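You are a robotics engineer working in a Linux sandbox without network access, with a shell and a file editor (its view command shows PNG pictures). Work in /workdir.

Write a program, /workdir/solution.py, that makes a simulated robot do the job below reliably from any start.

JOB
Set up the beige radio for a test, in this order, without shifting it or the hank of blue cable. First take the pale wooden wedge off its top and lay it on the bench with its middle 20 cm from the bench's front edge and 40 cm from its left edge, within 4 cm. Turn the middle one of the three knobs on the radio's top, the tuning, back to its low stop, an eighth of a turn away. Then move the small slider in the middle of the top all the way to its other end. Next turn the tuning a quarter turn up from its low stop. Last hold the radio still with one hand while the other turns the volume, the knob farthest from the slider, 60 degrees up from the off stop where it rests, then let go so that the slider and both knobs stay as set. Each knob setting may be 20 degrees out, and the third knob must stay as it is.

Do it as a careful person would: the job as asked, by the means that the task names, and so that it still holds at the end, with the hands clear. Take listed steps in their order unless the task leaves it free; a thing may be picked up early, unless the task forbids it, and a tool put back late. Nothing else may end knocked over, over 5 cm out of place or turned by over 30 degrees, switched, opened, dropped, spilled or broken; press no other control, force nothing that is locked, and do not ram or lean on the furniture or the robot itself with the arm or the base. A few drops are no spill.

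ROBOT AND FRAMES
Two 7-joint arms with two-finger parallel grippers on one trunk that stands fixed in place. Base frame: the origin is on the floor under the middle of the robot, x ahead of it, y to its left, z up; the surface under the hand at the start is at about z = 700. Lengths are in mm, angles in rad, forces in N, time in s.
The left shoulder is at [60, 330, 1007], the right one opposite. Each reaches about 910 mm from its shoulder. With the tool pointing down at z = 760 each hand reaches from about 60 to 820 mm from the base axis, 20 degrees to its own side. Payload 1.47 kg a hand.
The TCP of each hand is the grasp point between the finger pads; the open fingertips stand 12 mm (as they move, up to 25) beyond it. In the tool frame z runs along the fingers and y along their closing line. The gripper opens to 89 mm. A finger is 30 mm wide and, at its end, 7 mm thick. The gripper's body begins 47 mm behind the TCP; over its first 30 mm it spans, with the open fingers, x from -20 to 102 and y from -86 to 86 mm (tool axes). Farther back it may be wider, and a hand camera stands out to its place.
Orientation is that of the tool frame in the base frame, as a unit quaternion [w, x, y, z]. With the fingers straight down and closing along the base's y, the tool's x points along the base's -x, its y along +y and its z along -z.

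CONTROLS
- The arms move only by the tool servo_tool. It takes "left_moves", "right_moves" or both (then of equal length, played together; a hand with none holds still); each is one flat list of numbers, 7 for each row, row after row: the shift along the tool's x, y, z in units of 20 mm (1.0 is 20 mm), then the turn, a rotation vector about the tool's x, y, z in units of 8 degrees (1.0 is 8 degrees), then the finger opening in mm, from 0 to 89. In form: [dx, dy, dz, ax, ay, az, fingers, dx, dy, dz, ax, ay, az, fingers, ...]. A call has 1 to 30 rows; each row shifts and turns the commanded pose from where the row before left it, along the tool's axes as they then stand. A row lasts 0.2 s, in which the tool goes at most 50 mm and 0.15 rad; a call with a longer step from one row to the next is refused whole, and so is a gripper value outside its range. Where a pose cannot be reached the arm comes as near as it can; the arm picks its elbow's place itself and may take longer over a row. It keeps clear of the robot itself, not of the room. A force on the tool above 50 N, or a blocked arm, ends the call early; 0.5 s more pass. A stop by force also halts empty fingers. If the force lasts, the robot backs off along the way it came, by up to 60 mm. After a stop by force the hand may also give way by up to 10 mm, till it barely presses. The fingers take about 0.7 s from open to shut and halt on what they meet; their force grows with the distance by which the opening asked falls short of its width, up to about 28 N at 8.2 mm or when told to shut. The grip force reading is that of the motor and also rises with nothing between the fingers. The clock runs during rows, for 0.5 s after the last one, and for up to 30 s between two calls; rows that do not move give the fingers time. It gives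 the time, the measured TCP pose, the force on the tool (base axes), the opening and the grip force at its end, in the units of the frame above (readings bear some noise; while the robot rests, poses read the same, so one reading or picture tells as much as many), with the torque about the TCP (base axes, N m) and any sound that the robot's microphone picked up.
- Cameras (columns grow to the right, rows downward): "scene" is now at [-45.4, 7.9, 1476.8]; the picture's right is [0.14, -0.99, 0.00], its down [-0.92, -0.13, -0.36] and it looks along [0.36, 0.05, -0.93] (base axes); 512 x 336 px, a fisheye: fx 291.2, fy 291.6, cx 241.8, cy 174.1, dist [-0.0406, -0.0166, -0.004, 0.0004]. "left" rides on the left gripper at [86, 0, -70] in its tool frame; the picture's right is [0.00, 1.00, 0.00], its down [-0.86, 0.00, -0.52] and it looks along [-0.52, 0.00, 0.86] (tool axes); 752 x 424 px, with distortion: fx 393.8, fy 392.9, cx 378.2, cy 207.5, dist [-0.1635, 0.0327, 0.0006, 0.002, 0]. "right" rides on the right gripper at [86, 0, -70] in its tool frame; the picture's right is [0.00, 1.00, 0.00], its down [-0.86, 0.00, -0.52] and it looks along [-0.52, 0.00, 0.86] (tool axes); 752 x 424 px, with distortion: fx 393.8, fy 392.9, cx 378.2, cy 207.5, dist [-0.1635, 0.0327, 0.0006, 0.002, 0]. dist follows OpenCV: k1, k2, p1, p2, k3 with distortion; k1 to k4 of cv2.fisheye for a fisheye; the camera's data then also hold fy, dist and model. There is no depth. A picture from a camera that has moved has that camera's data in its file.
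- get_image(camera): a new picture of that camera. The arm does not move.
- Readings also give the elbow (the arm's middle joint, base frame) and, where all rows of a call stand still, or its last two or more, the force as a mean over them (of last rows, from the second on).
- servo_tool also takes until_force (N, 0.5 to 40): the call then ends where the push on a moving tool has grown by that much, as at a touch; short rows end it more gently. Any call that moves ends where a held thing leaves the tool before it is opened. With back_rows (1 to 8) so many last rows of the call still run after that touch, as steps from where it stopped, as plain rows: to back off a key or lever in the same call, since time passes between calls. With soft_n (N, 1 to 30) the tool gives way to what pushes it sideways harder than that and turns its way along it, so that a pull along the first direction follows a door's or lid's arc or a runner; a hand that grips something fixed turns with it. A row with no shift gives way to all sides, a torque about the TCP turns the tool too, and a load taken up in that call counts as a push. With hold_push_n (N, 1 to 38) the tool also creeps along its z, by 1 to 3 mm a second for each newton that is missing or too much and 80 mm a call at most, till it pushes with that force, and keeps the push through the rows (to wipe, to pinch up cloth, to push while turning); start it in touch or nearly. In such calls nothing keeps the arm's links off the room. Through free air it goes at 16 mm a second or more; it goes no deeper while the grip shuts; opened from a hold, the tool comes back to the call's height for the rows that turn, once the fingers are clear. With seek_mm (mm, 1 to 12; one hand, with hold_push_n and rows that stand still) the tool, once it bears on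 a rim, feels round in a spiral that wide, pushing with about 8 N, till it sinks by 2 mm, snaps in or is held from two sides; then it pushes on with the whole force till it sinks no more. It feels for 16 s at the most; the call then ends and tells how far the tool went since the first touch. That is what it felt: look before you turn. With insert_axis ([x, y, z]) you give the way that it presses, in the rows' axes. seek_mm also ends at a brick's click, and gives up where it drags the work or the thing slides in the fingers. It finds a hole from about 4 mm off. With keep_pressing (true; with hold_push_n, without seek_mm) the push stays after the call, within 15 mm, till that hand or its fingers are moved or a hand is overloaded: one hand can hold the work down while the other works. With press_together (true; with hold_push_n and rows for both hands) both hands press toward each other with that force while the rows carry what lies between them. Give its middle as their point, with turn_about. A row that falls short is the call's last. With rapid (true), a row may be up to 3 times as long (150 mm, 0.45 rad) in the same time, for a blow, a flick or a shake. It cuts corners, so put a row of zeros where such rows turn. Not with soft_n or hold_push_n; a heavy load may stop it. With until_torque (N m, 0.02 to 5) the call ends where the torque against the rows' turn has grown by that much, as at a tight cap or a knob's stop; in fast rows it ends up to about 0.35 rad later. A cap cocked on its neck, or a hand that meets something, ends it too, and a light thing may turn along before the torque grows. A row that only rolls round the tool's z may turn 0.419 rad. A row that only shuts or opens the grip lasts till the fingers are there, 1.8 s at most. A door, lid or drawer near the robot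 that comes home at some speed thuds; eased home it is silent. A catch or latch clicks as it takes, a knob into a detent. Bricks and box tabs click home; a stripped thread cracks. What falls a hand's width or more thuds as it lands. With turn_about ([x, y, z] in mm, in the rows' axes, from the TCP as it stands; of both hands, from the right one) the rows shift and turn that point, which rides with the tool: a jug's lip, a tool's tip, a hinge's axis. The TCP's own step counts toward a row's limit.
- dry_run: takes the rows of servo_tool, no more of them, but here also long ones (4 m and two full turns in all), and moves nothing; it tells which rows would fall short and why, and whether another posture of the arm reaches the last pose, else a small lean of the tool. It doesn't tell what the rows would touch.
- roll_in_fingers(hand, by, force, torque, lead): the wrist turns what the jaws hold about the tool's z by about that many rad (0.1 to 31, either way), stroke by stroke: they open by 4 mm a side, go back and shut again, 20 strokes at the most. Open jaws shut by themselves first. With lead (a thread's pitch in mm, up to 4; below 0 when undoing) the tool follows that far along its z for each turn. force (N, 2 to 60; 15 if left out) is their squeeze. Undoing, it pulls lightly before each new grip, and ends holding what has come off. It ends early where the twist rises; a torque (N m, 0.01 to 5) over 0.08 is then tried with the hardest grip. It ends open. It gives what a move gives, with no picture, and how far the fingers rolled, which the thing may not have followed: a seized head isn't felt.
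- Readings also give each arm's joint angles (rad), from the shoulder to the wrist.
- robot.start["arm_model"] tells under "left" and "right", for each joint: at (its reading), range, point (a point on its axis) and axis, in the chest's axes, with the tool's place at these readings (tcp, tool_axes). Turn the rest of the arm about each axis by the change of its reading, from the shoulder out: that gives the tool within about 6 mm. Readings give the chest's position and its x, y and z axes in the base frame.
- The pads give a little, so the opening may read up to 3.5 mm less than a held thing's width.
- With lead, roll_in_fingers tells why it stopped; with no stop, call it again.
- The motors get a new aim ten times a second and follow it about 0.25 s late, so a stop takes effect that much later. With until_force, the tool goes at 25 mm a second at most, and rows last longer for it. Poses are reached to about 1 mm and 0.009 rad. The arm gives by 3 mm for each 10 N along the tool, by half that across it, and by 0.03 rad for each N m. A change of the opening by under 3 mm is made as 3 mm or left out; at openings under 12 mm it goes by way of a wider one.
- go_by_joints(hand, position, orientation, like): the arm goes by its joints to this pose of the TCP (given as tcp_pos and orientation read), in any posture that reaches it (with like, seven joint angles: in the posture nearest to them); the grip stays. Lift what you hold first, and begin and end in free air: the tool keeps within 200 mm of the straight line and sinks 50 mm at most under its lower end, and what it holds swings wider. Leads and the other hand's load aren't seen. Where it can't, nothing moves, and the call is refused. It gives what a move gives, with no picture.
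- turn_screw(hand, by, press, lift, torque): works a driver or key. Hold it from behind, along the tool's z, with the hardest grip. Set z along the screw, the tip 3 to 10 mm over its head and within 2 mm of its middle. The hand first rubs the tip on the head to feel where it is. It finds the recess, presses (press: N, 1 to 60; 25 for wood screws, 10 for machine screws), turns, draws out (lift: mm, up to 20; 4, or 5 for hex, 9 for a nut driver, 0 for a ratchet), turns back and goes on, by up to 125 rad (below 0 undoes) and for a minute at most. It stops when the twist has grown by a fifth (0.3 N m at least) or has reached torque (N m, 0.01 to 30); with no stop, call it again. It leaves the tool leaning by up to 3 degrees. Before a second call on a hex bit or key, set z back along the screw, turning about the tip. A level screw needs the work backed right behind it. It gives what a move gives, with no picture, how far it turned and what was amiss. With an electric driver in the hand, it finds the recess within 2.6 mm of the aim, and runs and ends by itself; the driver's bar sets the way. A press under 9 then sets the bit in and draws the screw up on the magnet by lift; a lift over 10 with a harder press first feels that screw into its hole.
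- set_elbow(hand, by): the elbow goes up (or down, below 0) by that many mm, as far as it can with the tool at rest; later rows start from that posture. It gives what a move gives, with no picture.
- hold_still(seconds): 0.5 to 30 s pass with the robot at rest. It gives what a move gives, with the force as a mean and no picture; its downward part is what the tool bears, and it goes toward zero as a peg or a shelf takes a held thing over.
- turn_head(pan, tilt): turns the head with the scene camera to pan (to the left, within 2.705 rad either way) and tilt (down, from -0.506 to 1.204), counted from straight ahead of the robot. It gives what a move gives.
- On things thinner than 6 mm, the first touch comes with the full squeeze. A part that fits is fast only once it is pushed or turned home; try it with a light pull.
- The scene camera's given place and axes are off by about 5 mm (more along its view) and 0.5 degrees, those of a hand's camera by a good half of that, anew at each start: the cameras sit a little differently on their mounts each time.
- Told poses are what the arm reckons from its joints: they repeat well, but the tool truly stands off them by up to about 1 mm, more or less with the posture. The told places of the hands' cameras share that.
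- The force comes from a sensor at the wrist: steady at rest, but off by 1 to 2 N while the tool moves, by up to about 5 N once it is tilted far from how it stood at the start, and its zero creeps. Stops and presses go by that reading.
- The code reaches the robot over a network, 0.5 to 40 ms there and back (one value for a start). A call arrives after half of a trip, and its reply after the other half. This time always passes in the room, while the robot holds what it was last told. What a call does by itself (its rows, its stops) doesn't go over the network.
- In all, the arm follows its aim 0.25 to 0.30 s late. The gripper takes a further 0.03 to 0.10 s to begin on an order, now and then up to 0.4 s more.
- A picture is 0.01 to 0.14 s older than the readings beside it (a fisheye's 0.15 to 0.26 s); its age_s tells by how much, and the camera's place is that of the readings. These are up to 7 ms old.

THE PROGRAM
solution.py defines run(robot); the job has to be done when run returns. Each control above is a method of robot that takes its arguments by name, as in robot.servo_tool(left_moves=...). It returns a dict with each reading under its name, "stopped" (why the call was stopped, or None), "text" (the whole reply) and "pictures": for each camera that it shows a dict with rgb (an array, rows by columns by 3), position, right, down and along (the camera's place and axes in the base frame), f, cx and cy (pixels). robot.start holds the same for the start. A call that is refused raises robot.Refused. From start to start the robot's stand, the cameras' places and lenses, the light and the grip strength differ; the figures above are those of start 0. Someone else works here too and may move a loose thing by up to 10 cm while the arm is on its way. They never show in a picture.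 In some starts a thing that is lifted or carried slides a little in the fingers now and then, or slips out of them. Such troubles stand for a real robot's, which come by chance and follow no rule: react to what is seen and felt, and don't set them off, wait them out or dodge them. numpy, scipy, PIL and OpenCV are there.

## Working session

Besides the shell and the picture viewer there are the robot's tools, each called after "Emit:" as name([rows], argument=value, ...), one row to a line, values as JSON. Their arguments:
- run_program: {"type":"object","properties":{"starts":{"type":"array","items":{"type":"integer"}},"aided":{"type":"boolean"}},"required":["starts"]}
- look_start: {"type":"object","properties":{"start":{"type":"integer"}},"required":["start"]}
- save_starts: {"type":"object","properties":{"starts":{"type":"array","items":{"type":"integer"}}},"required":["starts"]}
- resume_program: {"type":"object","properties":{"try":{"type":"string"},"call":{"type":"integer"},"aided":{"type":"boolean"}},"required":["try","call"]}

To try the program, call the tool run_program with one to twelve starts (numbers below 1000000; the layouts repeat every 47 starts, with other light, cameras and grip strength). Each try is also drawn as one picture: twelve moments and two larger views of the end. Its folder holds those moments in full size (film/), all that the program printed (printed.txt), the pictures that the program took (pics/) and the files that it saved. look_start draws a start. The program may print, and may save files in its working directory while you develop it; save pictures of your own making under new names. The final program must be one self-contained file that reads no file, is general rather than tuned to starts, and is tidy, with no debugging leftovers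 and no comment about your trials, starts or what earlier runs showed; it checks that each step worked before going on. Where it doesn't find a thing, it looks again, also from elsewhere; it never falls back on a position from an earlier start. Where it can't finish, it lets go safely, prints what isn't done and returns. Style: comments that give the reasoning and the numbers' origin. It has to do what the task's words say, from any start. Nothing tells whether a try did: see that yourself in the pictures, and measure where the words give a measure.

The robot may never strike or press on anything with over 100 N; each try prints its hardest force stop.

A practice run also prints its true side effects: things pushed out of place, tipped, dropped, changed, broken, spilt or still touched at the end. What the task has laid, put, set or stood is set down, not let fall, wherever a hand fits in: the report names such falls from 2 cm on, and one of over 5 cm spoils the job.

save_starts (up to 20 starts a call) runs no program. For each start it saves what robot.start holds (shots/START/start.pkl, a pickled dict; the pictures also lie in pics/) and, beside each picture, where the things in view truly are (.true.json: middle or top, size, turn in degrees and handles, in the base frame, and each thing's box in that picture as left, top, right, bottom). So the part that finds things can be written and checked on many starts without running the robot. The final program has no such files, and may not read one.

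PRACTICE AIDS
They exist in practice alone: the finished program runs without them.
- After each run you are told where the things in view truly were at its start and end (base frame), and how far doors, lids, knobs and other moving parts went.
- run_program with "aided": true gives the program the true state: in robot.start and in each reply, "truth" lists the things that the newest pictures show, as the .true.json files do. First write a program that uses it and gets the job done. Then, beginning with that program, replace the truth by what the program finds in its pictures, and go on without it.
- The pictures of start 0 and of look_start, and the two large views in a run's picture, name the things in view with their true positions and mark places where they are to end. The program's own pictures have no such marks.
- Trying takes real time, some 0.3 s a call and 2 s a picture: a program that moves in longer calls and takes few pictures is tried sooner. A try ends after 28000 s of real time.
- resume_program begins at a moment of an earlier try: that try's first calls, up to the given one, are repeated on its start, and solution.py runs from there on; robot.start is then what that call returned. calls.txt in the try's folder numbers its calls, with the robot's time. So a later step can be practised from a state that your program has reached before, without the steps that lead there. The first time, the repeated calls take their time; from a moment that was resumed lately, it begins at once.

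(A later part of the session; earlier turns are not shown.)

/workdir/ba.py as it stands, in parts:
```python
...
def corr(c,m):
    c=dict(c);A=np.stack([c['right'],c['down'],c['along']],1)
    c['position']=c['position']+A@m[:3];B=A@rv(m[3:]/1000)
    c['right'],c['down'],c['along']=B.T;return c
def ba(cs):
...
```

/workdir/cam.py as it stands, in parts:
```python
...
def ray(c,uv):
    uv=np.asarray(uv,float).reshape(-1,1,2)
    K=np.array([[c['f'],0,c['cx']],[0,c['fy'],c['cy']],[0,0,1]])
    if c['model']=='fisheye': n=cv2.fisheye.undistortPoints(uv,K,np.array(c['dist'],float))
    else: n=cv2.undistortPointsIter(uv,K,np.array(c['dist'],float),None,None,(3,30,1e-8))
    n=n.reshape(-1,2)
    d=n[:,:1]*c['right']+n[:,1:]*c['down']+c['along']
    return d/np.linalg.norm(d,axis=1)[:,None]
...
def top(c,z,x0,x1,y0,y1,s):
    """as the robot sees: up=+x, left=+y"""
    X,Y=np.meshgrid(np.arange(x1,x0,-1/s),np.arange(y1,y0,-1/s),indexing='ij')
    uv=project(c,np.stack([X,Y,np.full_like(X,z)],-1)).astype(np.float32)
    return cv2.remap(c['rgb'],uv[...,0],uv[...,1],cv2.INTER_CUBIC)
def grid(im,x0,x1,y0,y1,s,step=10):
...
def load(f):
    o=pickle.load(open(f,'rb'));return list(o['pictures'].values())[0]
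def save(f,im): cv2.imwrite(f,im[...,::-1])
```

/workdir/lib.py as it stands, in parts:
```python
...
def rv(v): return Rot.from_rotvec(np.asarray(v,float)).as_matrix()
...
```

```bash
cd /workdir; cat cam.py; echo ------; cat ba.py; echo -----; cat mont.py; cat short.sh; cat kin.py; ls runs runs/008_start0
```

```text
import numpy as np,cv2,pickle
def project(c,P):
    P=np.asarray(P,float);d=P-c['position']
    x,y,z=d@c['right'],d@c['down'],d@c['along']
    k=c['dist']
    if c['model']=='fisheye':
        r=np.hypot(x,y)+1e-9;t=np.arctan2(r,z);td=t*(1+k[0]*t**2+k[1]*t**4+k[2]*t**6+k[3]*t**8)
        u,v=x/r*td,y/r*td
    else:
        x,y=x/z,y/z;r2=x*x+y*y;s=1+k[0]*r2+k[1]*r2**2+k[4]*r2**3
        u=x*s+2*k[2]*x*y+k[3]*(r2+2*x*x);v=y*s+k[2]*(r2+2*y*y)+2*k[3]*x*y
    return np.stack([c['cx']+c['f']*u,c['cy']+c['fy']*v],-1)
def ray(c,uv):
    uv=np.asarray(uv,float).reshape(-1,1,2)
    K=np.array([[c['f'],0,c['cx']],[0,c['fy'],c['cy']],[0,0,1]])
    if c['model']=='fisheye': n=cv2.fisheye.undistortPoints(uv,K,np.array(c['dist'],float))
    else: n=cv2.undistortPointsIter(uv,K,np.array(c['dist'],float),None,None,(3,30,1e-8))
    n=n.reshape(-1,2)
    d=n[:,:1]*c['right']+n[:,1:]*c['down']+c['along']
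    return d/np.linalg.norm(d,axis=1)[:,None]
def onz(c,uv,z):
    d=ray(c,uv);return c['position']+d*((z-c['position'][2])/d[:,2:])
def top(c,z,x0,x1,y0,y1,s):
    """as the robot sees: up=+x, left=+y"""
    X,Y=np.meshgrid(np.arange(x1,x0,-1/s),np.arange(y1,y0,-1/s),indexing='ij')
    uv=project(c,np.stack([X,Y,np.full_like(X,z)],-1)).astype(np.float32)
    return cv2.remap(c['rgb'],uv[...,0],uv[...,1],cv2.INTER_CUBIC)
def grid(im,x0,x1,y0,y1,s,step=10):
    im=im.copy()
    for x in range(int(np.ceil(x0/step)*step),int(x1),step):
        r=int(round((x1-x)*s));cv2.line(im,(0,r),(8,r),(255,255,0));cv2.putText(im,str(x),(10,r+4),0,0.35,(255,255,0))
        for y in range(int(np.ceil(y0/step)*step),int(y1),step):
            cv2.circle(im,(int(round((y1-y)*s)),r),1,(255,0,0),-1)
    for y in range(int(np.ceil(y0/step)*step),int(y1),step):
        cc=int(round((y1-y)*s));cv2.putText(im,str(y),(cc-10,12),0,0.35,(255,255,0))
    return im
def load(f):
    o=pickle.load(open(f,'rb'));return list(o['pictures'].values())[0]
def save(f,im): cv2.imwrite(f,im[...,::-1])
------
from cam import *
from lib import rv
import glob,sys,itertools
from scipy.optimize import least_squares
def corr(c,m):
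    c=dict(c);A=np.stack([c['right'],c['down'],c['along']],1)
    c['position']=c['position']+A@m[:3];B=A@rv(m[3:]/1000)
    c['right'],c['down'],c['along']=B.T;return c
def ba(cs):
    sift=cv2.SIFT_create(4000,contrastThreshold=0.015)
    F=[]
    for c in cs:
        g=cv2.cvtColor(cv2.resize(c['rgb'],None,fx=2,fy=2,interpolation=cv2.INTER_CUBIC),cv2.COLOR_RGB2GRAY)
        k,d=sift.detectAndCompute(g,None);F.append(((np.array([p.pt for p in k])-0.75)/2,d))
    I,J,A,B=[],[],[],[]
    Ax=[np.stack([c['right'],c['down'],c['along']],1) for c in cs]
    for i,j in itertools.combinations(range(len(cs)),2):
        m=cv2.BFMatcher().knnMatch(F[i][1],F[j][1],k=2)
        g=[(a.queryIdx,a.trainIdx) for a,b in m if a.distance<0.7*b.distance]
        if not g: continue
        g=np.array(g);A.append(ray(cs[i],F[i][0][g[:,0]])@Ax[i]);B.append(ray(cs[j],F[j][0][g[:,1]])@Ax[j]);I+=[i]*len(g);J+=[j]*len(g)
    I,J,A,B=np.array(I),np.array(J),np.vstack(A),np.vstack(B);Ax=np.array(Ax);P=np.array([c['position'] for c in cs])
    def f(m,full=False):
        R=Ax@rv(m[3:]/1000);p=P+Ax@m[:3]
        a=np.einsum('nij,nj->ni',R[I],A);b=np.einsum('nij,nj->ni',R[J],B);n=np.cross(a,b);nn=np.linalg.norm(n,axis=1);d=p[J]-p[I]
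        s=(np.cross(d,b)*n).sum(1)/nn**2;t=(np.cross(d,a)*n).sum(1)/nn**2
        e=(d*n).sum(1)/nn/np.hypot(s,t)*394
        if full: return e,s,t,nn,p[I]+a*s[:,None]
        return e[ok]
    m=np.zeros(6)
    for thr in (20,5,2):
        e,s,t,nn,X=f(m,True);ok=(abs(e)<thr)&(s>60)&(t>60)&(s<500)&(nn>0.1)&(X[:,2]>690)&(X[:,2]<830)
        r=least_squares(f,m,loss='soft_l1',f_scale=0.4);m=r.x
        print(ok.sum(),np.round(m,2),np.median(abs(r.fun)))
    return m,f(m,True)[4][ok]
if __name__=='__main__':
    cs=[load(f'runs/003_start2/{n}.pkl') for n in 'abcdefghi']+[load(f'runs/004_start2/{n}.pkl') for n in 'abcdefghij']
    m,X=ba(cs);np.save('m2.npy',m)
    k=(X[:,0]>675)&(X[:,0]<730)&(X[:,1]>-110)&(X[:,1]<-30)
    print(np.histogram(X[k,2],np.arange(794,820))) 
    A=(670,780,-150,150,5)
    save('v/a.png',np.vstack([grid(top(corr(cs[12],m),z,*A),*A) for z in (800,812)]))
    A=(675,725,-110,10,10)
    save('v/b.png',np.vstack([grid(top(corr(cs[i],m),z,*A),*A,5) for i,z in ((13,800),(13,812),(2,812))]))
-----
import sys,cv2,numpy as np
def mont(files,cols,out,scale=1.0):
    ims=[cv2.imread(f) for f in files]
    ims=[cv2.resize(i,None,fx=scale,fy=scale,interpolation=cv2.INTER_AREA if scale<1 else cv2.INTER_CUBIC) for i in ims]
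    h=max(i.shape[0] for i in ims); w=max(i.shape[1] for i in ims)
    rows=(len(ims)+cols-1)//cols
    M=np.zeros((rows*h,cols*w,3),np.uint8)
    for k,i in enumerate(ims):
        M[k//cols*h:k//cols*h+i.shape[0],k%cols*w:k%cols*w+i.shape[1]]=i
    cv2.imwrite(out,M)
if __name__=='__main__':
    mont(sys.argv[4:],int(sys.argv[1]),sys.argv[3],float(sys.argv[2]))
#!/bin/bash
sed -e "s/stop None//; s/stop stopped in row \([0-9]*\).*/STOP \1/; s/'//g; s/, /,/g; s/  */ /g; s/ang \[[^]]*\]//; s/ p \[[^]]*\]//" $1 | cut -c1-200
import numpy as np,pickle
from lib import *
from scipy.optimize import least_squares
M=pickle.load(open('shots/0/start.pkl','rb'))['arm_model']
def fk(h,q):
    m=M[h];R=np.eye(3);t=np.zeros(3)
    for a,p,qq,q0 in zip(m['axis'],m['point'],q,m['at']):
        a=np.array(a)/np.linalg.norm(a);Ri=rv(a*(qq-q0));p=np.array(p)
        t=R@(p-Ri@p)+t;R=R@Ri
    return R@np.array(m['tcp'])+t+[0,0,1007],R@np.array(m['tool_axes']).T
def ik(h,p,R,q0=None):
    m=M[h];lo,hi=np.array(m['range']).T
    q0=np.array(m['at'] if q0 is None else q0)
    def f(q):
        pp,RR=fk(h,q); return np.r_[pp-p,200*Rot.from_matrix(R.T@RR).as_rotvec(),0.05*(q-q0)]
    r=least_squares(f,q0,bounds=(lo,hi)); return r.x,np.linalg.norm(r.fun[:6])
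def wrist(h,p,R):
    """distance shoulder - wrist point, best case"""
    S=np.array([60,330 if h=='left' else -330,1007.]);z=R[:,2]
    c=p-246.8*z; d=c-S; ax=d@z; rad=np.linalg.norm(d-ax*z)
    return np.hypot(ax,rad-76)
if __name__=='__main__':
    np.set_printoptions(precision=2,suppress=True)
    for h,p in [('right',[791,-67,813]),('right',[791,-90,813]),('right',[790,-5,813]),('left',[816,50,813]),('right',[691,-17,813]),('right',[741,-67,813]),('right',[741,-117,813]),('left',[790,110,813])]:
        p=np.array(p,float);S=np.array([60,330 if h=='left' else -330]);az=np.degrees(np.arctan2(*(p[:2]-S)[::-1]))
        print(h,p,round(az),[(l,round(wrist(h,p,orient(0,l,az)))) for l in (0,5,10,15,20,25,30,40)])
    for l in (10,15,20,25):
      for roll in (0,90,-90):
        print(l,roll,ik('right',np.array([791,-67,813.]),orient(roll,l,20)))
runs:
003_start2
004_start2
005_start3
006_start3
007_start3
008_start0
008_start1
008_start10
008_start11
008_start12
008_start3
008_start4
008_start5
008_start6
008_start7
008_start8
008_start9

runs/008_start0:
bench.pkl
calls.txt
film
film.png
k0.pkl
k1.pkl
pics
printed.txt
s0.pkl
solution.py
survey.pkl
v0.pkl
v1.pkl
v2.pkl
v3.pkl
v4.pkl
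w0.pkl
w1.pkl
w2.pkl
w3.pkl
w5.pkl
```

```bash
cd /workdir; cat > t.py <<'E'
from cam import *
import sys
def m(names,starts,out,sc=0.5):
    rows=[np.hstack([cv2.resize(load(f'runs/008_start{s}/{n}.pkl')['rgb'],None,fx=sc,fy=sc,interpolation=cv2.INTER_AREA) for n in names]) for s in starts]
    save(out,np.vstack(rows))
m(['bench','survey','v0','v1'],[0,1,3,4,5],'v/a.png')
m(['v2','v3','v4','w0'],[0,1,3,4,5],'v/b.png')
E
python t.py
```

```text
(no output)
```

View /workdir/v/a.png

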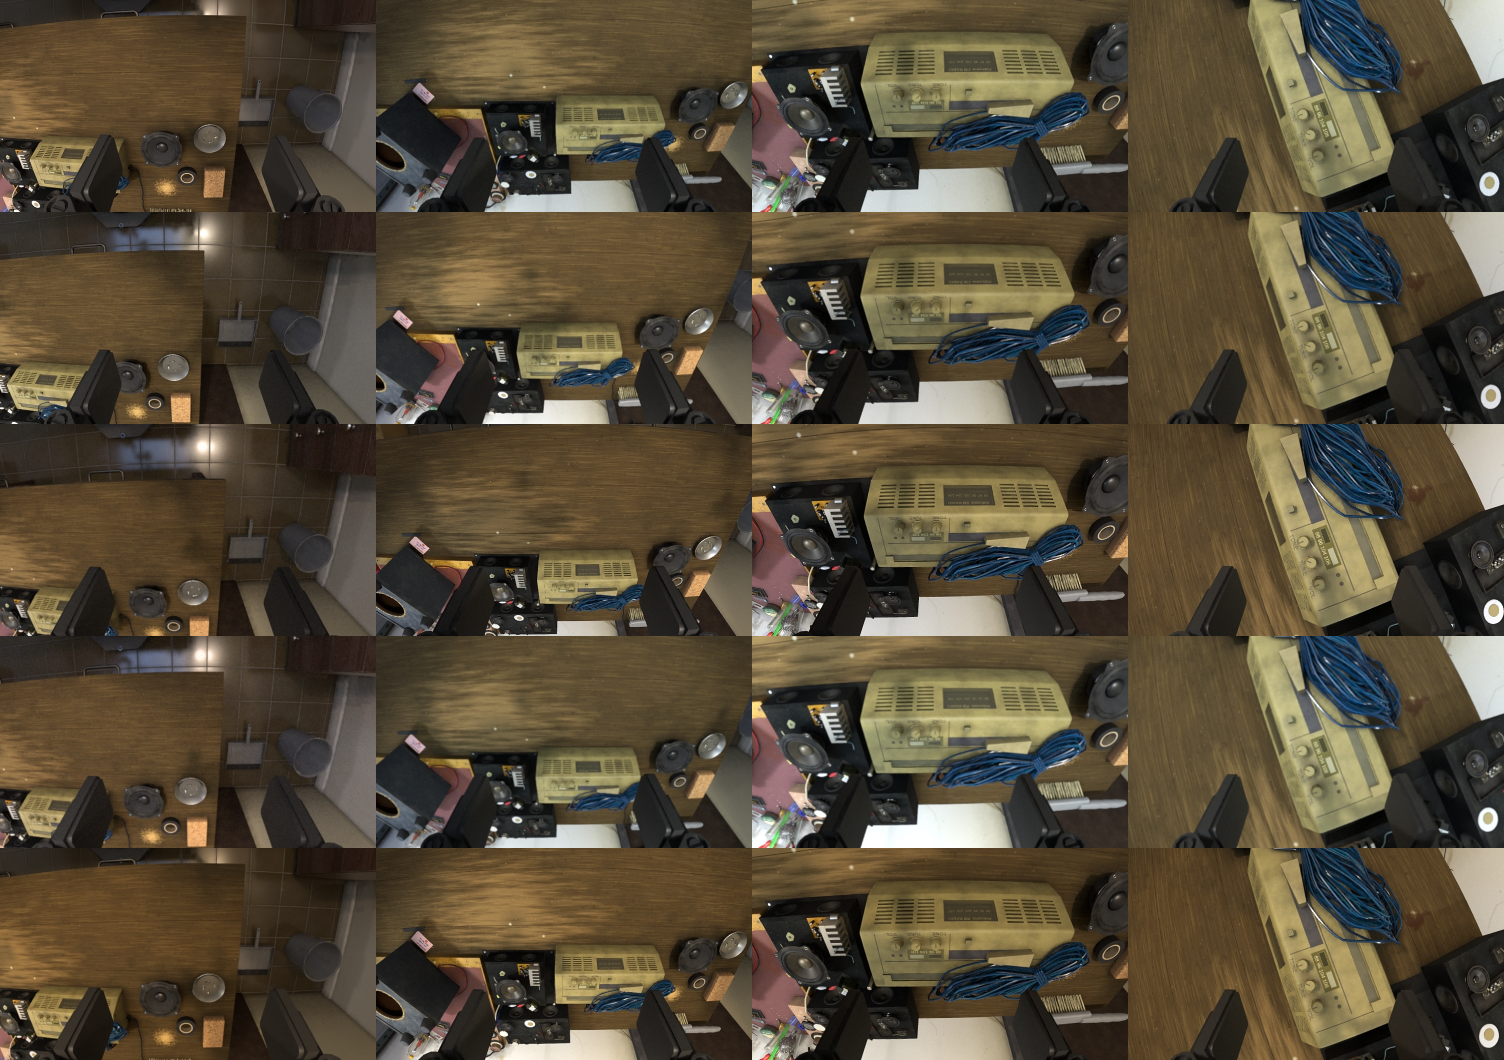

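View /workdir/v/b.png

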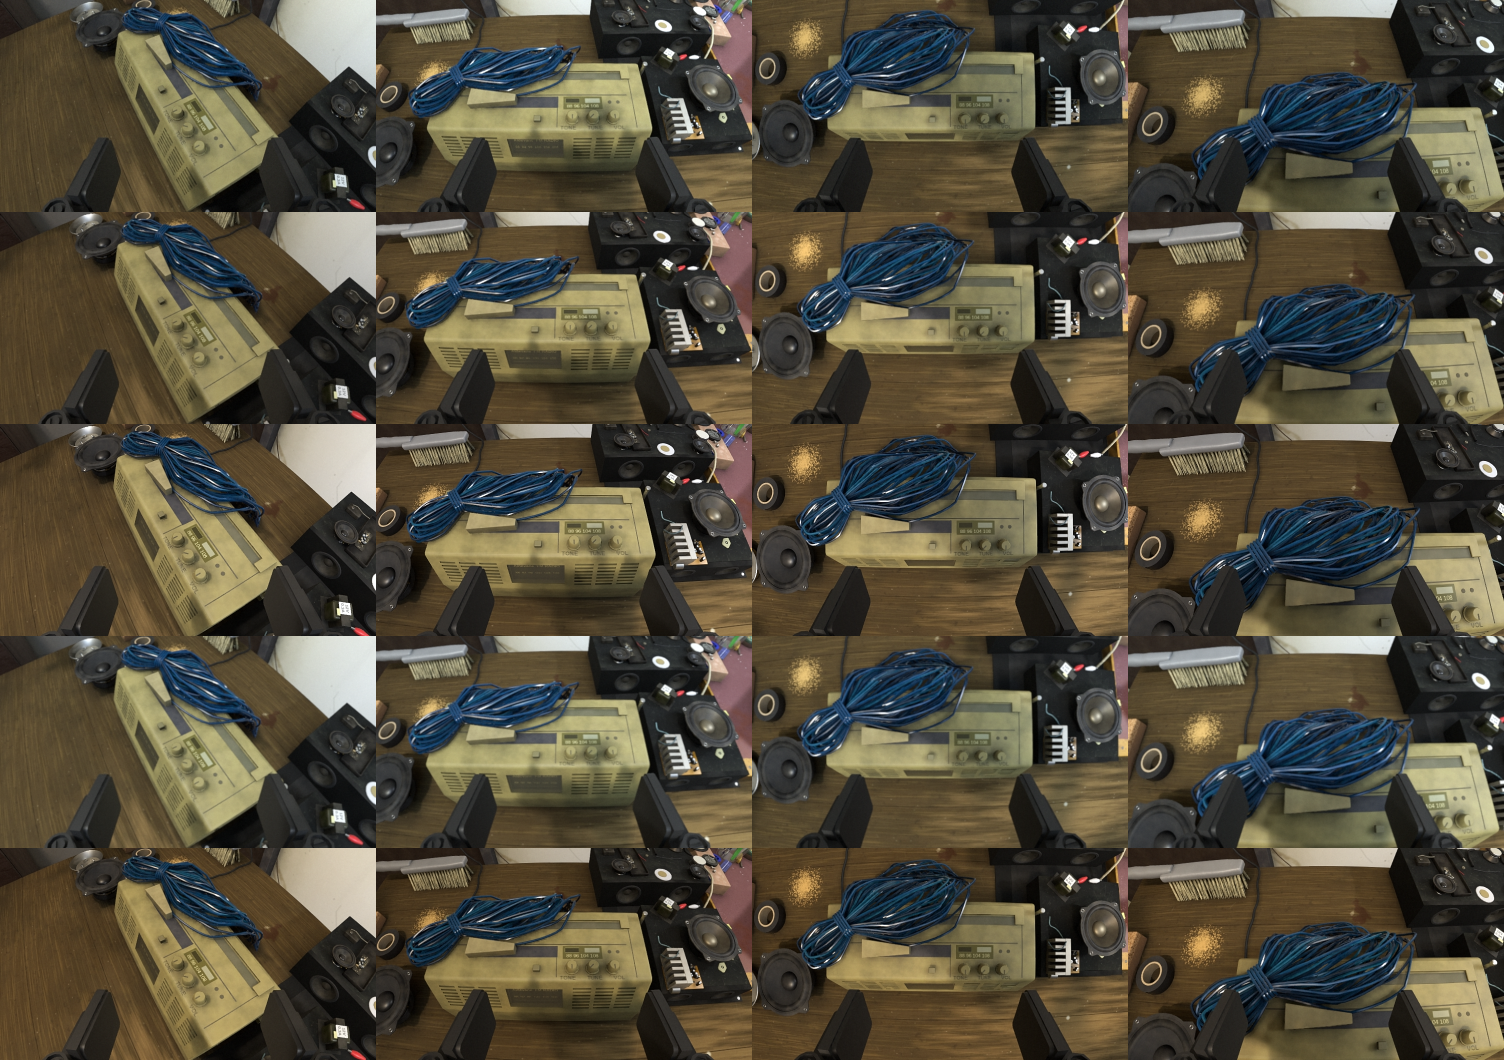

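```bash
cd /workdir; cat > t.py <<'E'
from cam import *
import sys
def m(names,starts,out,sc=0.5):
    rows=[np.hstack([cv2.resize(load(f'runs/008_start{s}/{n}.pkl')['rgb'],None,fx=sc,fy=sc,interpolation=cv2.INTER_AREA) for n in names]) for s in starts]
    save(out,np.vstack(rows))
m(['w1','w2','w3','w5'],[6,7],'v/a.png')
m(['k0','k1','s0','v4'],[6,7],'v/b.png')
a=cv2.imread('v/a.png');b=cv2.imread('v/b.png');cv2.imwrite('v/a.png',np.vstack([a,b]))
o=pickle.load(open('runs/008_start6/v4.pkl','rb'))
print(o.keys());print({k:(v if k!='rgb' else v.shape) for k,v in o['pictures']['right'].items()})
for t in o['truth']: print(t)
print(o['last'].keys())
E
python t.py
```

```text
dict_keys(['stopped', 'text', 'taken', 'truth', 'pictures', 'last'])
{'position': array([ 757.2,  -67. , 1040.3]), 'right': array([-0.0019, -1.    , -0.0026]), 'down': array([-0.9999,  0.002 , -0.0155]), 'along': array([ 0.0155,  0.0026, -0.9999]), 'f': 393.8, 'cx': 378.2, 'cy': 207.5, 'fy': 392.9, 'dist': array([-0.1635,  0.0327,  0.0006,  0.002 ,  0.    ]), 'model': 'radial', 'age_s': 0.015, 'rgb': (424, 752, 3)}
{'name': 'pale wooden wedge', 'centre': [766.0, 0.0, 806.0], 'size': [58.0, 23.0, 12.0], 'yaw': -90.0, 'tilt': 0, 'foot_top_z': [800.0, 812.0]}
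{'name': 'repair bench top', 'top': [715.0, -202.0, 700.0], 'size': [1240.0, 710.0], 'yaw': -90.0}
{'name': 'radio tuning knob', 'centre': [741.0, -117.0, 806.0], 'handles': [[741.0, -117.0, 808.0]], 'moves': 'turns', 'axis': [0.0, 0.0, -1.0], 'pivot': [741.0, -117.0, 800.0], 'now': 45.0, 'shut_open': [0.0, 270.0]}
{'name': 'radio mode slider', 'centre': [740.0, -55.0, 803.0], 'moves': 'slides', 'axis': [0.0, -1.0, 0.0], 'now': 0.0, 'shut_open': [0.0, 12.0]}
{'name': 'portable radio', 'centre': [765.0, -55.0, 756.0], 'size': [277.0, 131.0, 113.0], 'yaw': -90.0, 'tilt': 0, 'foot_top_z': [700.0, 813.0]}
{'name': 'radio volume knob', 'centre': [741.0, -140.0, 806.0], 'handles': [[741.0, -140.0, 808.0]], 'moves': 'turns', 'axis': [0.0, 0.0, -1.0], 'pivot': [741.0, -140.0, 800.0], 'now': 0.0, 'shut_open': [0.0, 270.0]}
{'name': 'radio tone knob', 'centre': [741.0, -94.0, 806.0], 'handles': [[741.0, -94.0, 808.0]], 'moves': 'turns', 'axis': [0.0, 0.0, -1.0], 'pivot': [741.0, -94.0, 800.0], 'now': 0.0, 'shut_open': [0.0, 270.0]}
{'name': 'blue cable hank', 'centre': [833.0, 6.0, 762.0], 'size': [227.0, 185.0, 123.0], 'yaw': -90.0, 'tilt': 0, 'foot_top_z': [700.0, 823.0]}
{'name': 'amplifier board', 'centre': [756.0, -253.0, 766.0], 'size': [66.0, 53.0, 32.0], 'yaw': -90.0, 'tilt': 0, 'foot_top_z': [750.0, 782.0]}
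{'name': 'blue amplifier lead', 'centre': [801.0, -241.0, 754.0], 'corners': [[818.0, -235.0, 751.0], [818.0, -235.0, 751.0], [784.0, -249.0, 762.0], [784.0, -249.0, 762.0]], 'top_z': 762.0}
{'name': 'small transformer', 'centre': [867.0, -258.0, 763.0], 'size': [42.0, 30.0, 26.0], 'yaw': -132.0, 'tilt': 0, 'foot_top_z': [750.0, 776.0]}
{'name': 'three-inch woofer', 'centre': [799.0, -306.0, 767.0], 'size': [83.0, 83.0, 34.0], 'yaw': -78.0, 'tilt': 0, 'foot_top_z': [750.0, 784.0]}
{'name': 'small dusty driver', 'centre': [951.0, -189.0, 775.0], 'size': [37.0, 37.0, 16.0], 'yaw': -130.0, 'tilt': 0, 'foot_top_z': [767.0, 783.0]}
{'name': 'square speaker box', 'centre': [805.0, -297.0, 726.0], 'size': [156.0, 160.0, 48.0], 'yaw': -90.0, 'tilt': 0, 'foot_top_z': [702.0, 750.0]}
{'name': 'terminal tag', 'centre': [764.0, -332.0, 751.0], 'size': [19.0, 14.0, 1.0], 'yaw': -40.0, 'tilt': 0, 'foot_top_z': [750.0, 751.0]}
{'name': 'red crocodile clip', 'centre': [882.0, -296.0, 753.0], 'size': [22.0, 7.0, 6.0], 'yaw': 118.0, 'tilt': 0, 'foot_top_z': [750.0, 756.0]}
dict_keys(['stopped', 'text', 'clock', 'left_tcp_pos', 'left_orientation', 'left_force', 'left_wrist_torque', 'left_finger_gap', 'left_finger_force', 'left_joint angles', 'left_elbow', 'right_tcp_pos', 'right_orientation', 'right_force', 'right_wrist_torque', 'right_finger_gap', 'right_finger_force', 'right_joint angles', 'right_elbow', 'chest position', 'chest axes', 'head pan, tilt', 'truth'])
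```

View /workdir/v/a.png

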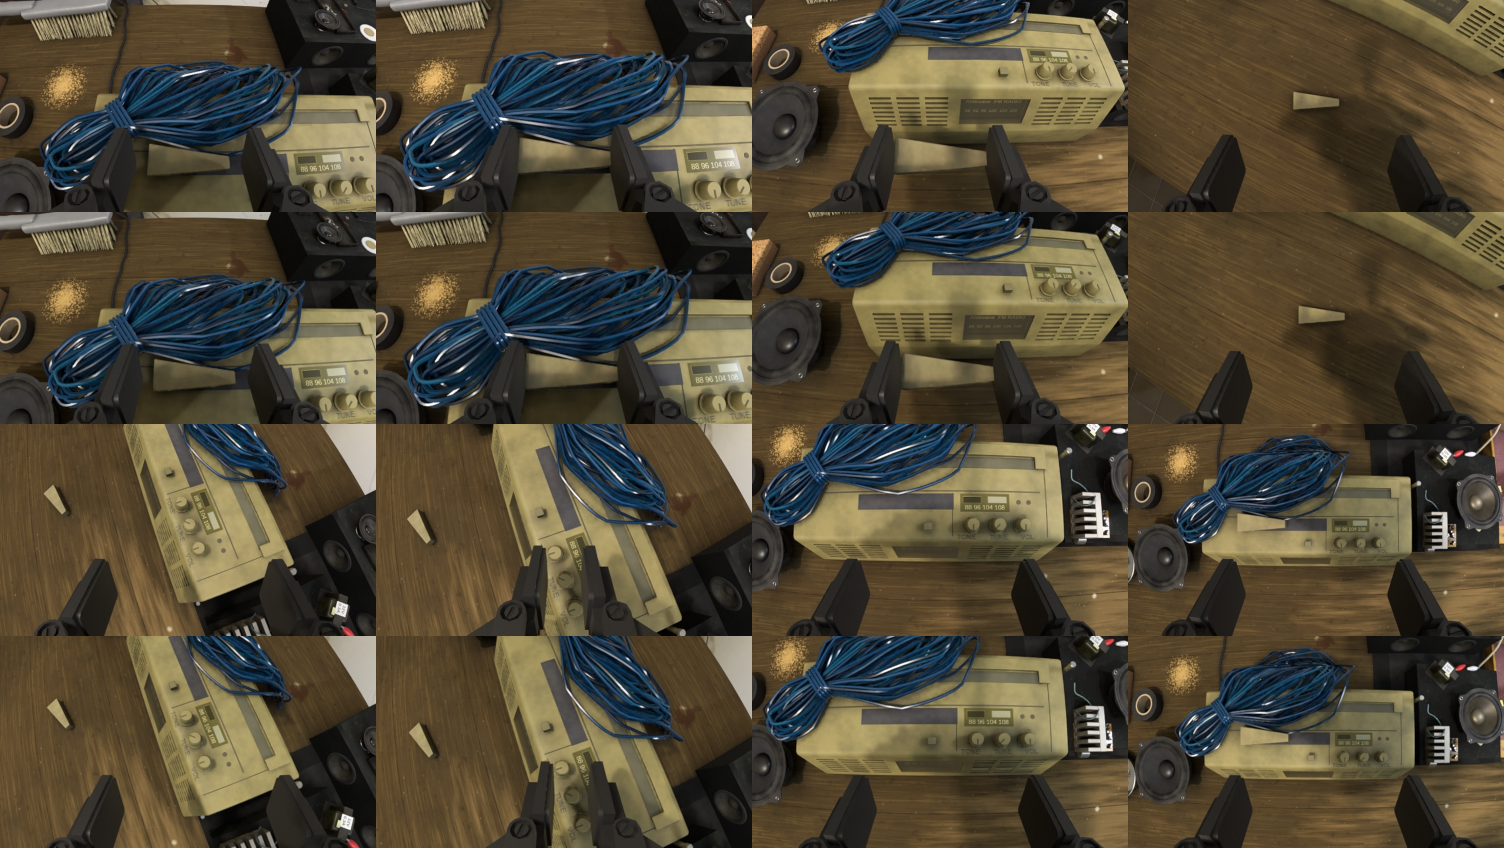

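```bash
cd /workdir; cat > t.py <<'E'
from ba import *
import time,io,contextlib
S=[0,1,3,4,5,6,7,8,9,10,11,12]
M={}
for s in S:
    cs=[load(f'runs/008_start{s}/{n}.pkl') for n in ['survey','v0','v1','v2','v3','v4']]
    t=time.time()
    f=io.StringIO()
    with contextlib.redirect_stdout(f): m,X=ba(cs)
    print(s,f.getvalue().splitlines()[-1],round(time.time()-t,1))
    M[s]=m
pickle.dump(M,open('m008.pkl','wb'))
E
python t.py
```

```text
0 705 [ 0.33 -0.13  2.66 -4.04 -4.41  3.2 ] 0.3273608487058644 3.0
1 726 [ 1.43 -0.16  1.42 -0.87 -4.36  1.23] 0.2592833257791506 2.8
3 570 [-0.34 -1.28  4.66  0.51 -1.67  0.8 ] 0.22749558406806475 3.0
4 619 [ 0.09 -1.23 -1.26 -1.68  2.33  3.71] 0.2557532479797914 1.7
5 825 [-0.56 -2.19  5.53 -1.76  0.74 -5.39] 0.27737070210696235 3.0
6 930 [ 0.93  2.39  3.97  3.29  0.4  -2.92] 0.188147347007122 2.4
7 850 [-3.02  0.55  5.19  5.51 -4.72 -0.78] 0.16446829945595817 2.1
8 661 [ 2.03  0.41 -3.77  4.53  1.01  1.81] 0.48921616949292973 2.2
9 573 [-0.68 -1.21  7.66 -0.14 -0.49 -1.48] 0.2333186725858055 3.0
10 679 [-2.19  0.41  8.66 -6.72 -5.62  2.82] 0.4258435840701794 3.0
11 738 [ 0.85 -1.13  4.34 -4.12 -2.25 -8.11] 0.2244610595873862 2.7
12 735 [ 1.2  -0.79 -3.75 -4.46 -1.93 -0.46] 0.26256831841511785 2.0
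```

```bash
cd /workdir; cat > t.py <<'E'
from ba import *
S=[0,1,3,4,5,6,7,8,9,10,11,12]
M=pickle.load(open('m008.pkl','rb'))
def knob(s):
    o=pickle.load(open(f'runs/008_start{s}/v4.pkl','rb'))
    return np.array([t for t in o['truth'] if t['name']=='radio tuning knob'][0]['centre'])
A=(-25,95,-85,215,5)
def rect(s,n,z,A=A):
    k=knob(s);c=corr(load(f'runs/008_start{s}/{n}.pkl'),M[s])
    return top(c,z,k[0]+A[0],k[0]+A[1],k[1]+A[2],k[1]+A[3],A[4]).astype(np.float32)
a=np.mean([rect(s,'v4',800) for s in S],0);b=np.mean([rect(s,'w3',800) for s in S],0)
save('v/a.png',np.vstack([grid(np.clip(x*1.3,0,255).astype(np.uint8),*A) for x in (a,b)]))
# per view shift against the mean
def g(im): 
    x=cv2.cvtColor(im,cv2.COLOR_RGB2GRAY);x=np.log(x+10);return x-cv2.GaussianBlur(x,(0,0),10)
ref=g(a)[170:410,900:1400]
for s in S:
    out=[]
    for n in ['v0','v1','v2','v3','v4','w0','k0']:
        r=cv2.matchTemplate(g(rect(s,n,800))[150:430,880:1420],ref,cv2.TM_CCOEFF_NORMED)
        _,v,_,l=cv2.minMaxLoc(r);out.append('%5.1f %5.1f (%.1f)'%((20-l[1])/5,(20-l[0])/5,v))
    print('%2d'%s,' |'.join(out))
E
python t.py
```

```text
 0   0.4   0.6 (0.8) | -0.6   0.6 (0.9) | -0.4   0.8 (0.8) | -0.6   0.8 (0.9) |  0.0   0.4 (0.9) |  0.8   2.0 (0.5) | -0.6   0.0 (0.8)
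 1   0.2   0.0 (0.7) |  0.8   0.0 (0.8) |  1.2   0.4 (0.7) |  1.2   0.2 (0.8) |  0.8   0.0 (0.9) |  1.6  -0.8 (0.6) |  0.6   0.0 (0.7)
 3  -1.0  -1.4 (0.6) |  0.0  -1.2 (0.7) |  0.0  -0.8 (0.7) |  0.4  -1.4 (0.7) | -0.2  -1.0 (0.7) |  0.0  -2.4 (0.5) |  0.0  -0.6 (0.7)
 4  -0.2   0.4 (0.8) |  1.0   0.6 (0.8) |  1.4   1.0 (0.7) |  0.8   0.6 (0.9) |  1.0   0.4 (0.9) |  1.6   0.6 (0.6) |  0.6   0.2 (0.7)
 5   0.0   0.8 (0.7) |  0.0   0.6 (0.8) |  0.4   0.8 (0.7) |  0.2   0.8 (0.8) |  0.0   0.2 (0.9) |  1.6   2.2 (0.5) | -0.8   0.4 (0.7)
 6  -0.2  -0.8 (0.7) | -0.2  -1.0 (0.9) | -0.4  -0.8 (0.7) |  0.2  -0.8 (0.8) |  0.0  -0.8 (0.9) |  0.8  -1.2 (0.5) | -0.6  -1.0 (0.8)
 7   0.0   0.0 (0.7) | -0.6   0.0 (0.9) | -0.4   0.2 (0.8) | -0.2   0.2 (0.9) | -0.2   0.2 (0.9) |  0.6   1.0 (0.5) | -0.8  -0.2 (0.8)
 8  -1.6  -0.8 (0.6) | -0.6  -0.4 (0.6) |  0.2  -0.2 (0.6) | -1.2   0.0 (0.6) | -1.0   0.2 (0.7) | -3.0  -2.0 (0.4) |  0.4   0.0 (0.6)
 9   0.2  -0.4 (0.7) |  0.0   0.0 (0.7) | -0.4  -0.8 (0.6) |  0.2  -0.2 (0.8) |  0.0  -0.4 (0.7) |  3.6   2.0 (0.5) | -1.2  -0.8 (0.6)
10  -0.2   1.2 (0.7) | -1.4   1.6 (0.8) | -2.0   1.4 (0.7) | -1.4   1.2 (0.8) | -1.4   0.4 (0.9) |  1.4   2.0 (0.5) | -2.2   0.8 (0.7)
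11   0.2   0.2 (0.7) | -0.2   0.2 (0.9) | -0.2   0.0 (0.8) |  0.0   0.2 (0.9) |  0.0   0.0 (0.9) |  0.8   1.0 (0.6) | -0.6  -0.4 (0.8)
12  -0.4   0.2 (0.7) |  0.2   0.0 (0.9) | -0.2   0.4 (0.7) |  0.0   0.2 (0.9) |  0.0   0.0 (0.9) |  1.4   1.0 (0.6) | -0.6   0.2 (0.8)
```

View /workdir/v/a.png

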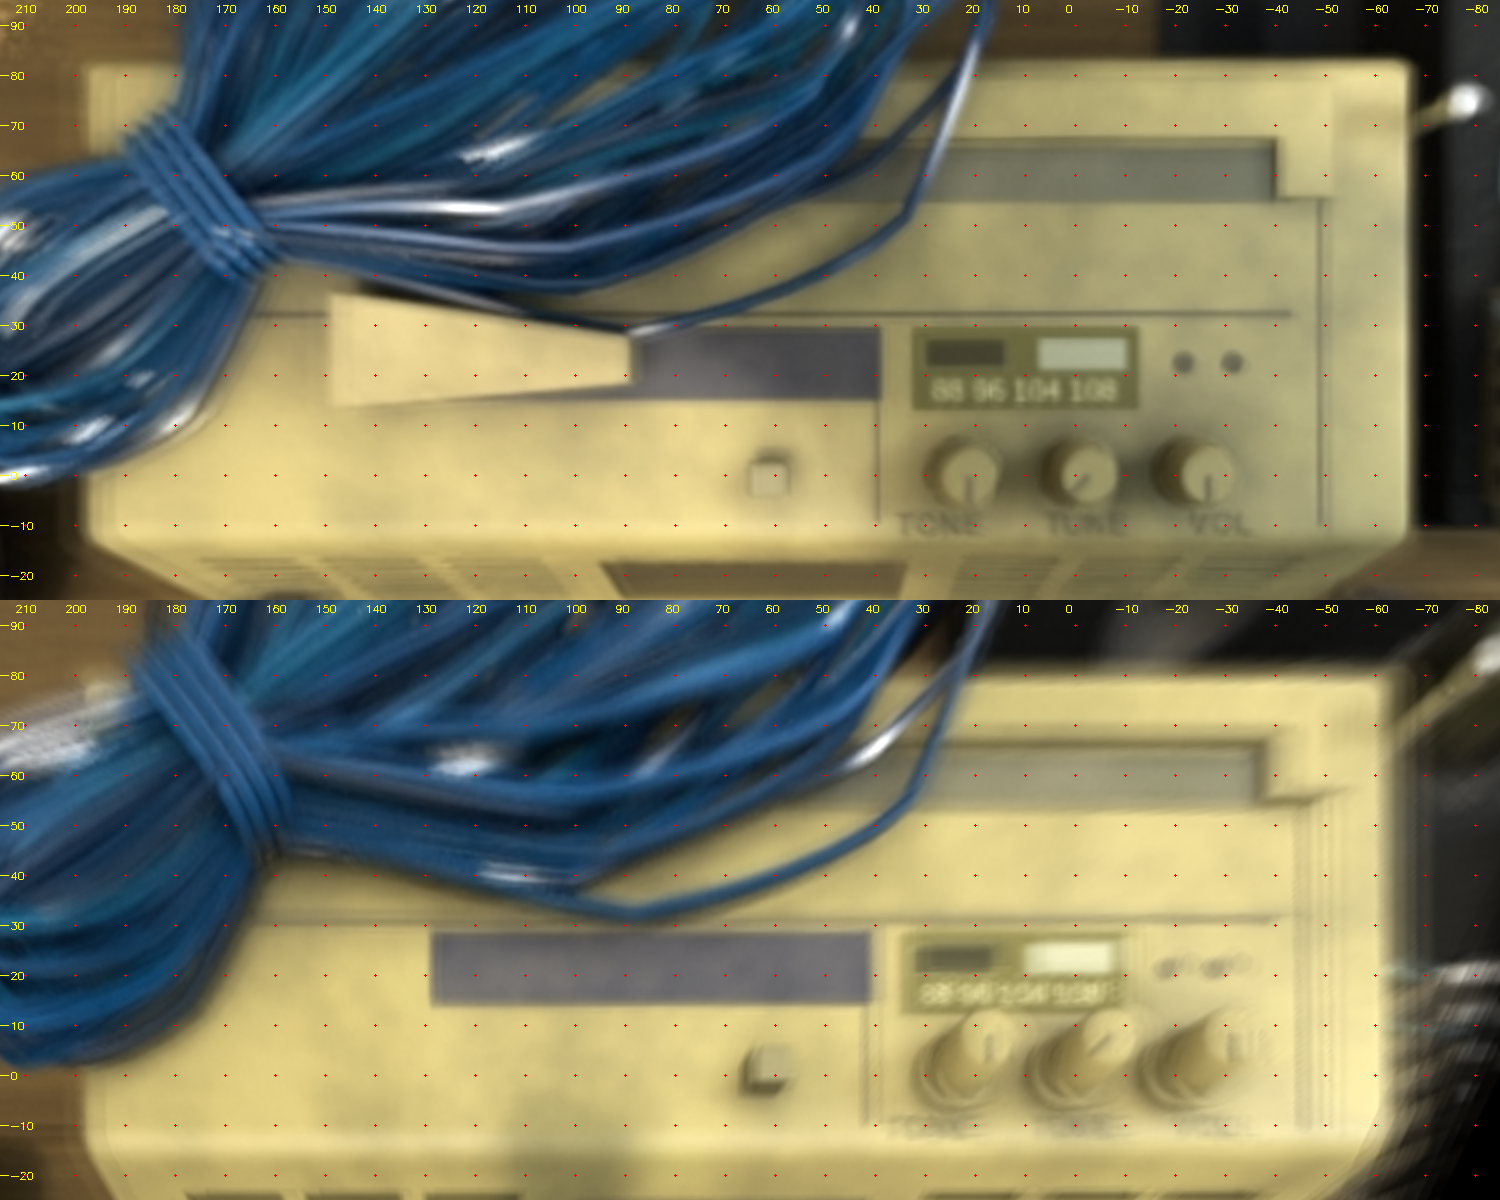

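```bash
cd /workdir; cat > ba2.py <<'E'
from cam import *
from lib import rv
import itertools
from scipy.optimize import least_squares
def corr(c,m):
    c=dict(c);A=np.stack([c['right'],c['down'],c['along']],1)
    c['position']=c['position']+A@m[:3];B=A@rv(m[3:6]/1000)
    c['right'],c['down'],c['along']=B.T
    if len(m)>6:
        c['f']=c['f']*(1+m[6]/1000);c['fy']=c['fy']*(1+m[6]/1000);c['dist']=c['dist']+np.array([m[7],m[8],0,0,0])/1000
        c['cx']+=m[9];c['cy']+=m[10]
    return c
def matches(cs):
    sift=cv2.SIFT_create(4000,contrastThreshold=0.015);F=[]
    for c in cs:
        g=cv2.cvtColor(cv2.resize(c['rgb'],None,fx=2,fy=2,interpolation=cv2.INTER_CUBIC),cv2.COLOR_RGB2GRAY)
        k,d=sift.detectAndCompute(g,None);F.append(((np.array([p.pt for p in k])-0.75)/2,d))
    out=[]
    for i,j in itertools.combinations(range(len(cs)),2):
        m=cv2.BFMatcher().knnMatch(F[i][1],F[j][1],k=2)
        g=np.array([(a.queryIdx,a.trainIdx) for a,b in m if a.distance<0.7*b.distance])
        if len(g): out.append((i,j,F[i][0][g[:,0]],F[j][0][g[:,1]]))
    return out
def ba(cs,mt,free,sig=None):
    def f(x,full=False):
        m=np.zeros(11);m[free]=x
        cc=[corr(c,m) for c in cs]
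        a=np.vstack([ray(cc[i],u) for i,j,u,v in mt]);b=np.vstack([ray(cc[j],v) for i,j,u,v in mt])
        p=np.vstack([np.tile(cc[i]['position'],(len(u),1)) for i,j,u,v in mt]);q=np.vstack([np.tile(cc[j]['position'],(len(u),1)) for i,j,u,v in mt])
        n=np.cross(a,b);nn=np.linalg.norm(n,axis=1);d=q-p
        s=(np.cross(d,b)*n).sum(1)/nn**2;t=(np.cross(d,a)*n).sum(1)/nn**2
        e=(d*n).sum(1)/nn/np.hypot(s,t)*394
        if full: return e,s,t,nn,p+a*s[:,None]
        return e[ok]
    x=np.zeros(len(free))
    for thr in (20,5,2):
        e,s,t,nn,X=f(x,True);ok=(abs(e)<thr)&(s>60)&(t>60)&(s<500)&(nn>0.1)&(X[:,2]>690)&(X[:,2]<830)
        r=least_squares(f,x,loss='soft_l1',f_scale=0.3);x=r.x
    m=np.zeros(11);m[free]=x
    return m,ok.sum(),np.median(abs(r.fun))
if __name__=='__main__':
    np.set_printoptions(precision=1,suppress=True,linewidth=200)
    M={}
    for s in [0,1,3,4,5,6,7,8,9,10,11,12]:
        cs=[load(f'runs/008_start{s}/{n}.pkl') for n in ['survey','v0','v1','v2','v3','v4','w0','k0']]
        mt=matches(cs);print(s,cs[0]['f'],cs[0]['cx'],cs[0]['dist'])
        for free in ([0,1,2,3,4,5],list(range(7)),list(range(11))):
            m,n,e=ba(cs,mt,free);print('  ',m,n,round(e,3))
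        M[s]=m
    pickle.dump(M,open('m008b.pkl','wb'))
E
python ba2.py
```

```text
0 393.8 378.2 [-0.2  0.   0.   0.   0. ]
   [ 0.4 -0.2  0.1 -4.4 -4.7  3.5  0.   0.   0.   0.   0. ] 1580 0.259
   [ 0.5 -0.1 -1.8 -3.8 -5.   1.9  5.7  0.   0.   0.   0. ] 1578 0.255
   [ 0.7 -0.1 -1.9 -3.9 -2.6  1.1  6.7 -3.4  3.3  1.3 -0. ] 1579 0.256
1 393.8 378.2 [-0.2  0.   0.   0.   0. ]
   [ 1.5 -0.1 -0.4 -0.7 -4.5  3.3  0.   0.   0.   0.   0. ] 1717 0.243
   [ 1.5 -0.  -1.1 -0.6 -4.6  2.8  2.1  0.   0.   0.   0. ] 1717 0.239
   [ 1.5 -0.6 -1.5  4.2 -5.2  3.9  5.2 -3.2  2.1 -0.3 -2.7] 1717 0.231
3 393.8 378.2 [-0.2  0.   0.   0.   0. ]
   [-0.3 -1.1  4.5  1.1 -1.9  1.1  0.   0.   0.   0.   0. ] 1540 0.169
   [-0.4 -1.3  5.6  0.4 -1.4  2.  -3.7  0.   0.   0.   0. ] 1528 0.17
   [-0.5 -1.9  4.8  7.2 -2.5  3.2  0.2 -2.7  2.  -0.4 -3.6] 1544 0.156
4 393.8 378.2 [-0.2  0.   0.   0.   0. ]
   [ 0.2 -0.8 -2.7 -0.3  2.   5.   0.   0.   0.   0.   0. ] 1451 0.236
   [ 0.2 -0.8 -2.8 -0.2  1.9  5.   0.4  0.   0.   0.   0. ] 1452 0.236
   [ 0.  -0.6 -2.8 -0.9  0.   4.8 -1.7  3.7 -2.  -1.1  0.6] 1450 0.234
5 393.8 378.2 [-0.2  0.   0.   0.   0. ]
   [-0.2 -1.9  1.3 -0.8 -0.5 -1.4  0.   0.   0.   0.   0. ] 1919 0.282
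   [-0.2 -1.9  0.5 -0.6 -0.6 -2.3  2.5  0.   0.   0.   0. ] 1910 0.285
   [ 0.  -2.2  0.5  3.4  2.7 -2.5  3.   0.7 -0.7  1.7 -2.1] 1918 0.273
6 393.8 378.2 [-0.2  0.   0.   0.   0. ]
   [ 1.   2.4  1.5  3.2  0.2 -1.5  0.   0.   0.   0.   0. ] 2074 0.168
   [ 1.1  2.5  0.9  3.4  0.1 -1.9  1.7  0.   0.   0.   0. ] 2072 0.159
   [ 1.1  2.3  0.8  4.6  0.6 -1.8  1.9 -0.8  1.3  0.3 -0.7] 2074 0.155
7 393.8 378.2 [-0.2  0.   0.   0.   0. ]
   [-2.8  0.7  2.5  6.  -5.3 -1.1  0.   0.   0.   0.   0. ] 1809 0.15
   [-2.8  0.7  2.6  6.  -5.3 -1.1 -0.2  0.   0.   0.   0. ] 1806 0.151
   [-2.6  0.6  2.6  6.2 -2.7 -1.3  1.  -2.9  1.9  1.4 -0.3] 1817 0.147
8 393.8 378.2 [-0.2  0.   0.   0.   0. ]
   [ 1.5  0.1  1.8  4.4  2.6 -3.8  0.   0.   0.   0.   0. ] 1650 0.369
   [ 1.5  0.1  1.7  4.5  2.6 -3.9  0.3  0.   0.   0.   0. ] 1652 0.368
   [  0.3  -0.3   0.5   8.1 -10.9  -0.7   4.2  -1.    0.8  -7.3  -2. ] 1657 0.372
9 393.8 378.2 [-0.2  0.   0.   0.   0. ]
   [-0.5 -0.5 -2.1  1.9 -1.1 -0.8  0.   0.   0.   0.   0. ] 1448 0.276
   [-0.3 -0.1 -4.5  3.3 -1.8 -3.3  7.8  0.   0.   0.   0. ] 1463 0.25
   [ -1.   -0.7  -5.8   7.   -8.1  -1.   16.9 -11.7   7.9  -3.6  -2.2] 1477 0.259
10 393.8 378.2 [-0.2  0.   0.   0.   0. ]
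   [-2.   1.6  1.2 -2.4 -6.5  3.1  0.   0.   0.   0.   0. ] 1641 0.335
   [-1.9  1.8 -0.4 -1.9 -6.9  1.2  5.3  0.   0.   0.   0. ] 1641 0.307
   [ -2.    2.1  -1.7  -8.1  -7.7   0.8  15.5 -16.4  10.7  -0.5   2.8] 1640 0.265
11 393.8 378.2 [-0.2  0.   0.   0.   0. ]
   [ 1.1 -0.9  1.3 -3.1 -2.8 -9.4  0.   0.   0.   0.   0. ] 1793 0.183
   [ 1.  -0.9  1.7 -3.2 -2.7 -9.1 -1.3  0.   0.   0.   0. ] 1795 0.181
   [ 1.2 -0.9  1.9 -3.3 -0.8 -9.7 -3.1  2.3 -1.3  1.  -0. ] 1794 0.184
12 393.8 378.2 [-0.2  0.   0.   0.   0. ]
   [ 1.3 -0.2 -7.4 -2.9 -2.4  2.   0.   0.   0.   0.   0. ] 1778 0.211
   [ 1.3 -0.3 -7.2 -3.  -2.3  2.2 -0.7  0.   0.   0.   0. ] 1779 0.21
   [ 1.4 -0.5 -7.3 -1.7 -0.8  2.2  0.7 -2.5  1.8  0.9 -0.8] 1781 0.208
```

```bash
cd /workdir; head -30 runs/008_start6/calls.txt | cut -c1-200; ls runs/008_start6/pics | head -50 | tr '\n' ' '; cat > t.py <<'E'
from ba2 import *
np.set_printoptions(precision=1,suppress=True,linewidth=200)
S=[0,1,3,4,5,6,7,8,9,10,11,12]
M={}
for s in S:
    cs=[load(f'runs/008_start{s}/{n}.pkl') for n in ['survey','v0','v1','v2','v3','v4','w0','w1','w2','w3','w5','k0','k1']]
    m,n,e=ba(cs,matches(cs),list(range(6)));print(s,m[:6],n,round(e,3));M[s]=m
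pickle.dump(M,open('m008c.pkl','wb'))
E
python t.py
```

```text
1 2.2 s servo_tool
2 2.2 s get_image
3 4.6 s servo_tool
4 4.6 s get_image
5 7.6 s servo_tool
6 7.6 s get_image
7 10.5 s go_by_joints
8 10.5 s get_image
9 12.6 s go_by_joints
10 12.7 s get_image
11 17.2 s go_by_joints
12 17.3 s get_image
13 19.0 s go_by_joints
14 19.1 s get_image
15 20.6 s servo_tool
16 20.7 s get_image
17 21.6 s servo_tool
18 21.7 s get_image
19 24.0 s servo_tool
20 25.4 s servo_tool
21 26.8 s servo_tool
22 26.8 s get_image
23 28.0 s servo_tool
24 29.4 s servo_tool
25 30.7 s servo_tool
26 30.7 s get_image
27 32.5 s servo_tool
28 34.5 s servo_tool
29 35.9 s servo_tool
30 37.0 s servo_tool
000_left.json 000_left.png 000_right.json 000_right.png 000_scene.json 000_scene.png 002_left.json 002_left.png 004_right.json 004_right.png 007_right.json 007_right.png 009_right.json 009_right.png 012_right.json 012_right.png 014_right.json 014_right.png 017_right.json 017_right.png 019_right.json 019_right.png 021_right.json 021_right.png 026_right.json 026_right.png 031_right.json 031_right.png 038_right.json 038_right.png 042_right.json 042_right.png 044_right.json 044_right.png 048_right.json 048_right.png 0 [ 0.5 -0.1 -0.7 -3.3 -4.7  3.8] 3842 0.198
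1 [ 1.6  0.2  0.7 -0.4 -4.8  4.7] 4071 0.245
3 [-0.4 -1.3  4.7  0.2 -1.8  0.6] 3739 0.143
4 [ 0.1 -0.9 -2.5 -0.8  2.3  5. ] 3325 0.264
5 [-0.1 -2.   1.1 -1.  -1.  -4. ] 4452 0.229
6 [ 0.9  2.8  1.7  4.4  0.7 -1.8] 4896 0.151
7 [-2.8  0.6  2.2  5.8 -5.2 -1.5] 4377 0.149
8 [ 1.4 -0.7  2.   1.7  2.4 -1.3] 3976 0.338
9 [-0.4 -0.4 -1.8  2.2 -1.7  1.4] 3507 0.251
10 [-1.5  2.1  2.3 -0.2 -8.4  4.3] 4041 0.344
11 [ 1.1 -0.3  1.5 -0.7 -2.5 -8.8] 4272 0.176
12 [ 1.1 -0.1 -7.4 -2.2 -1.8  1.7] 4258 0.17
```

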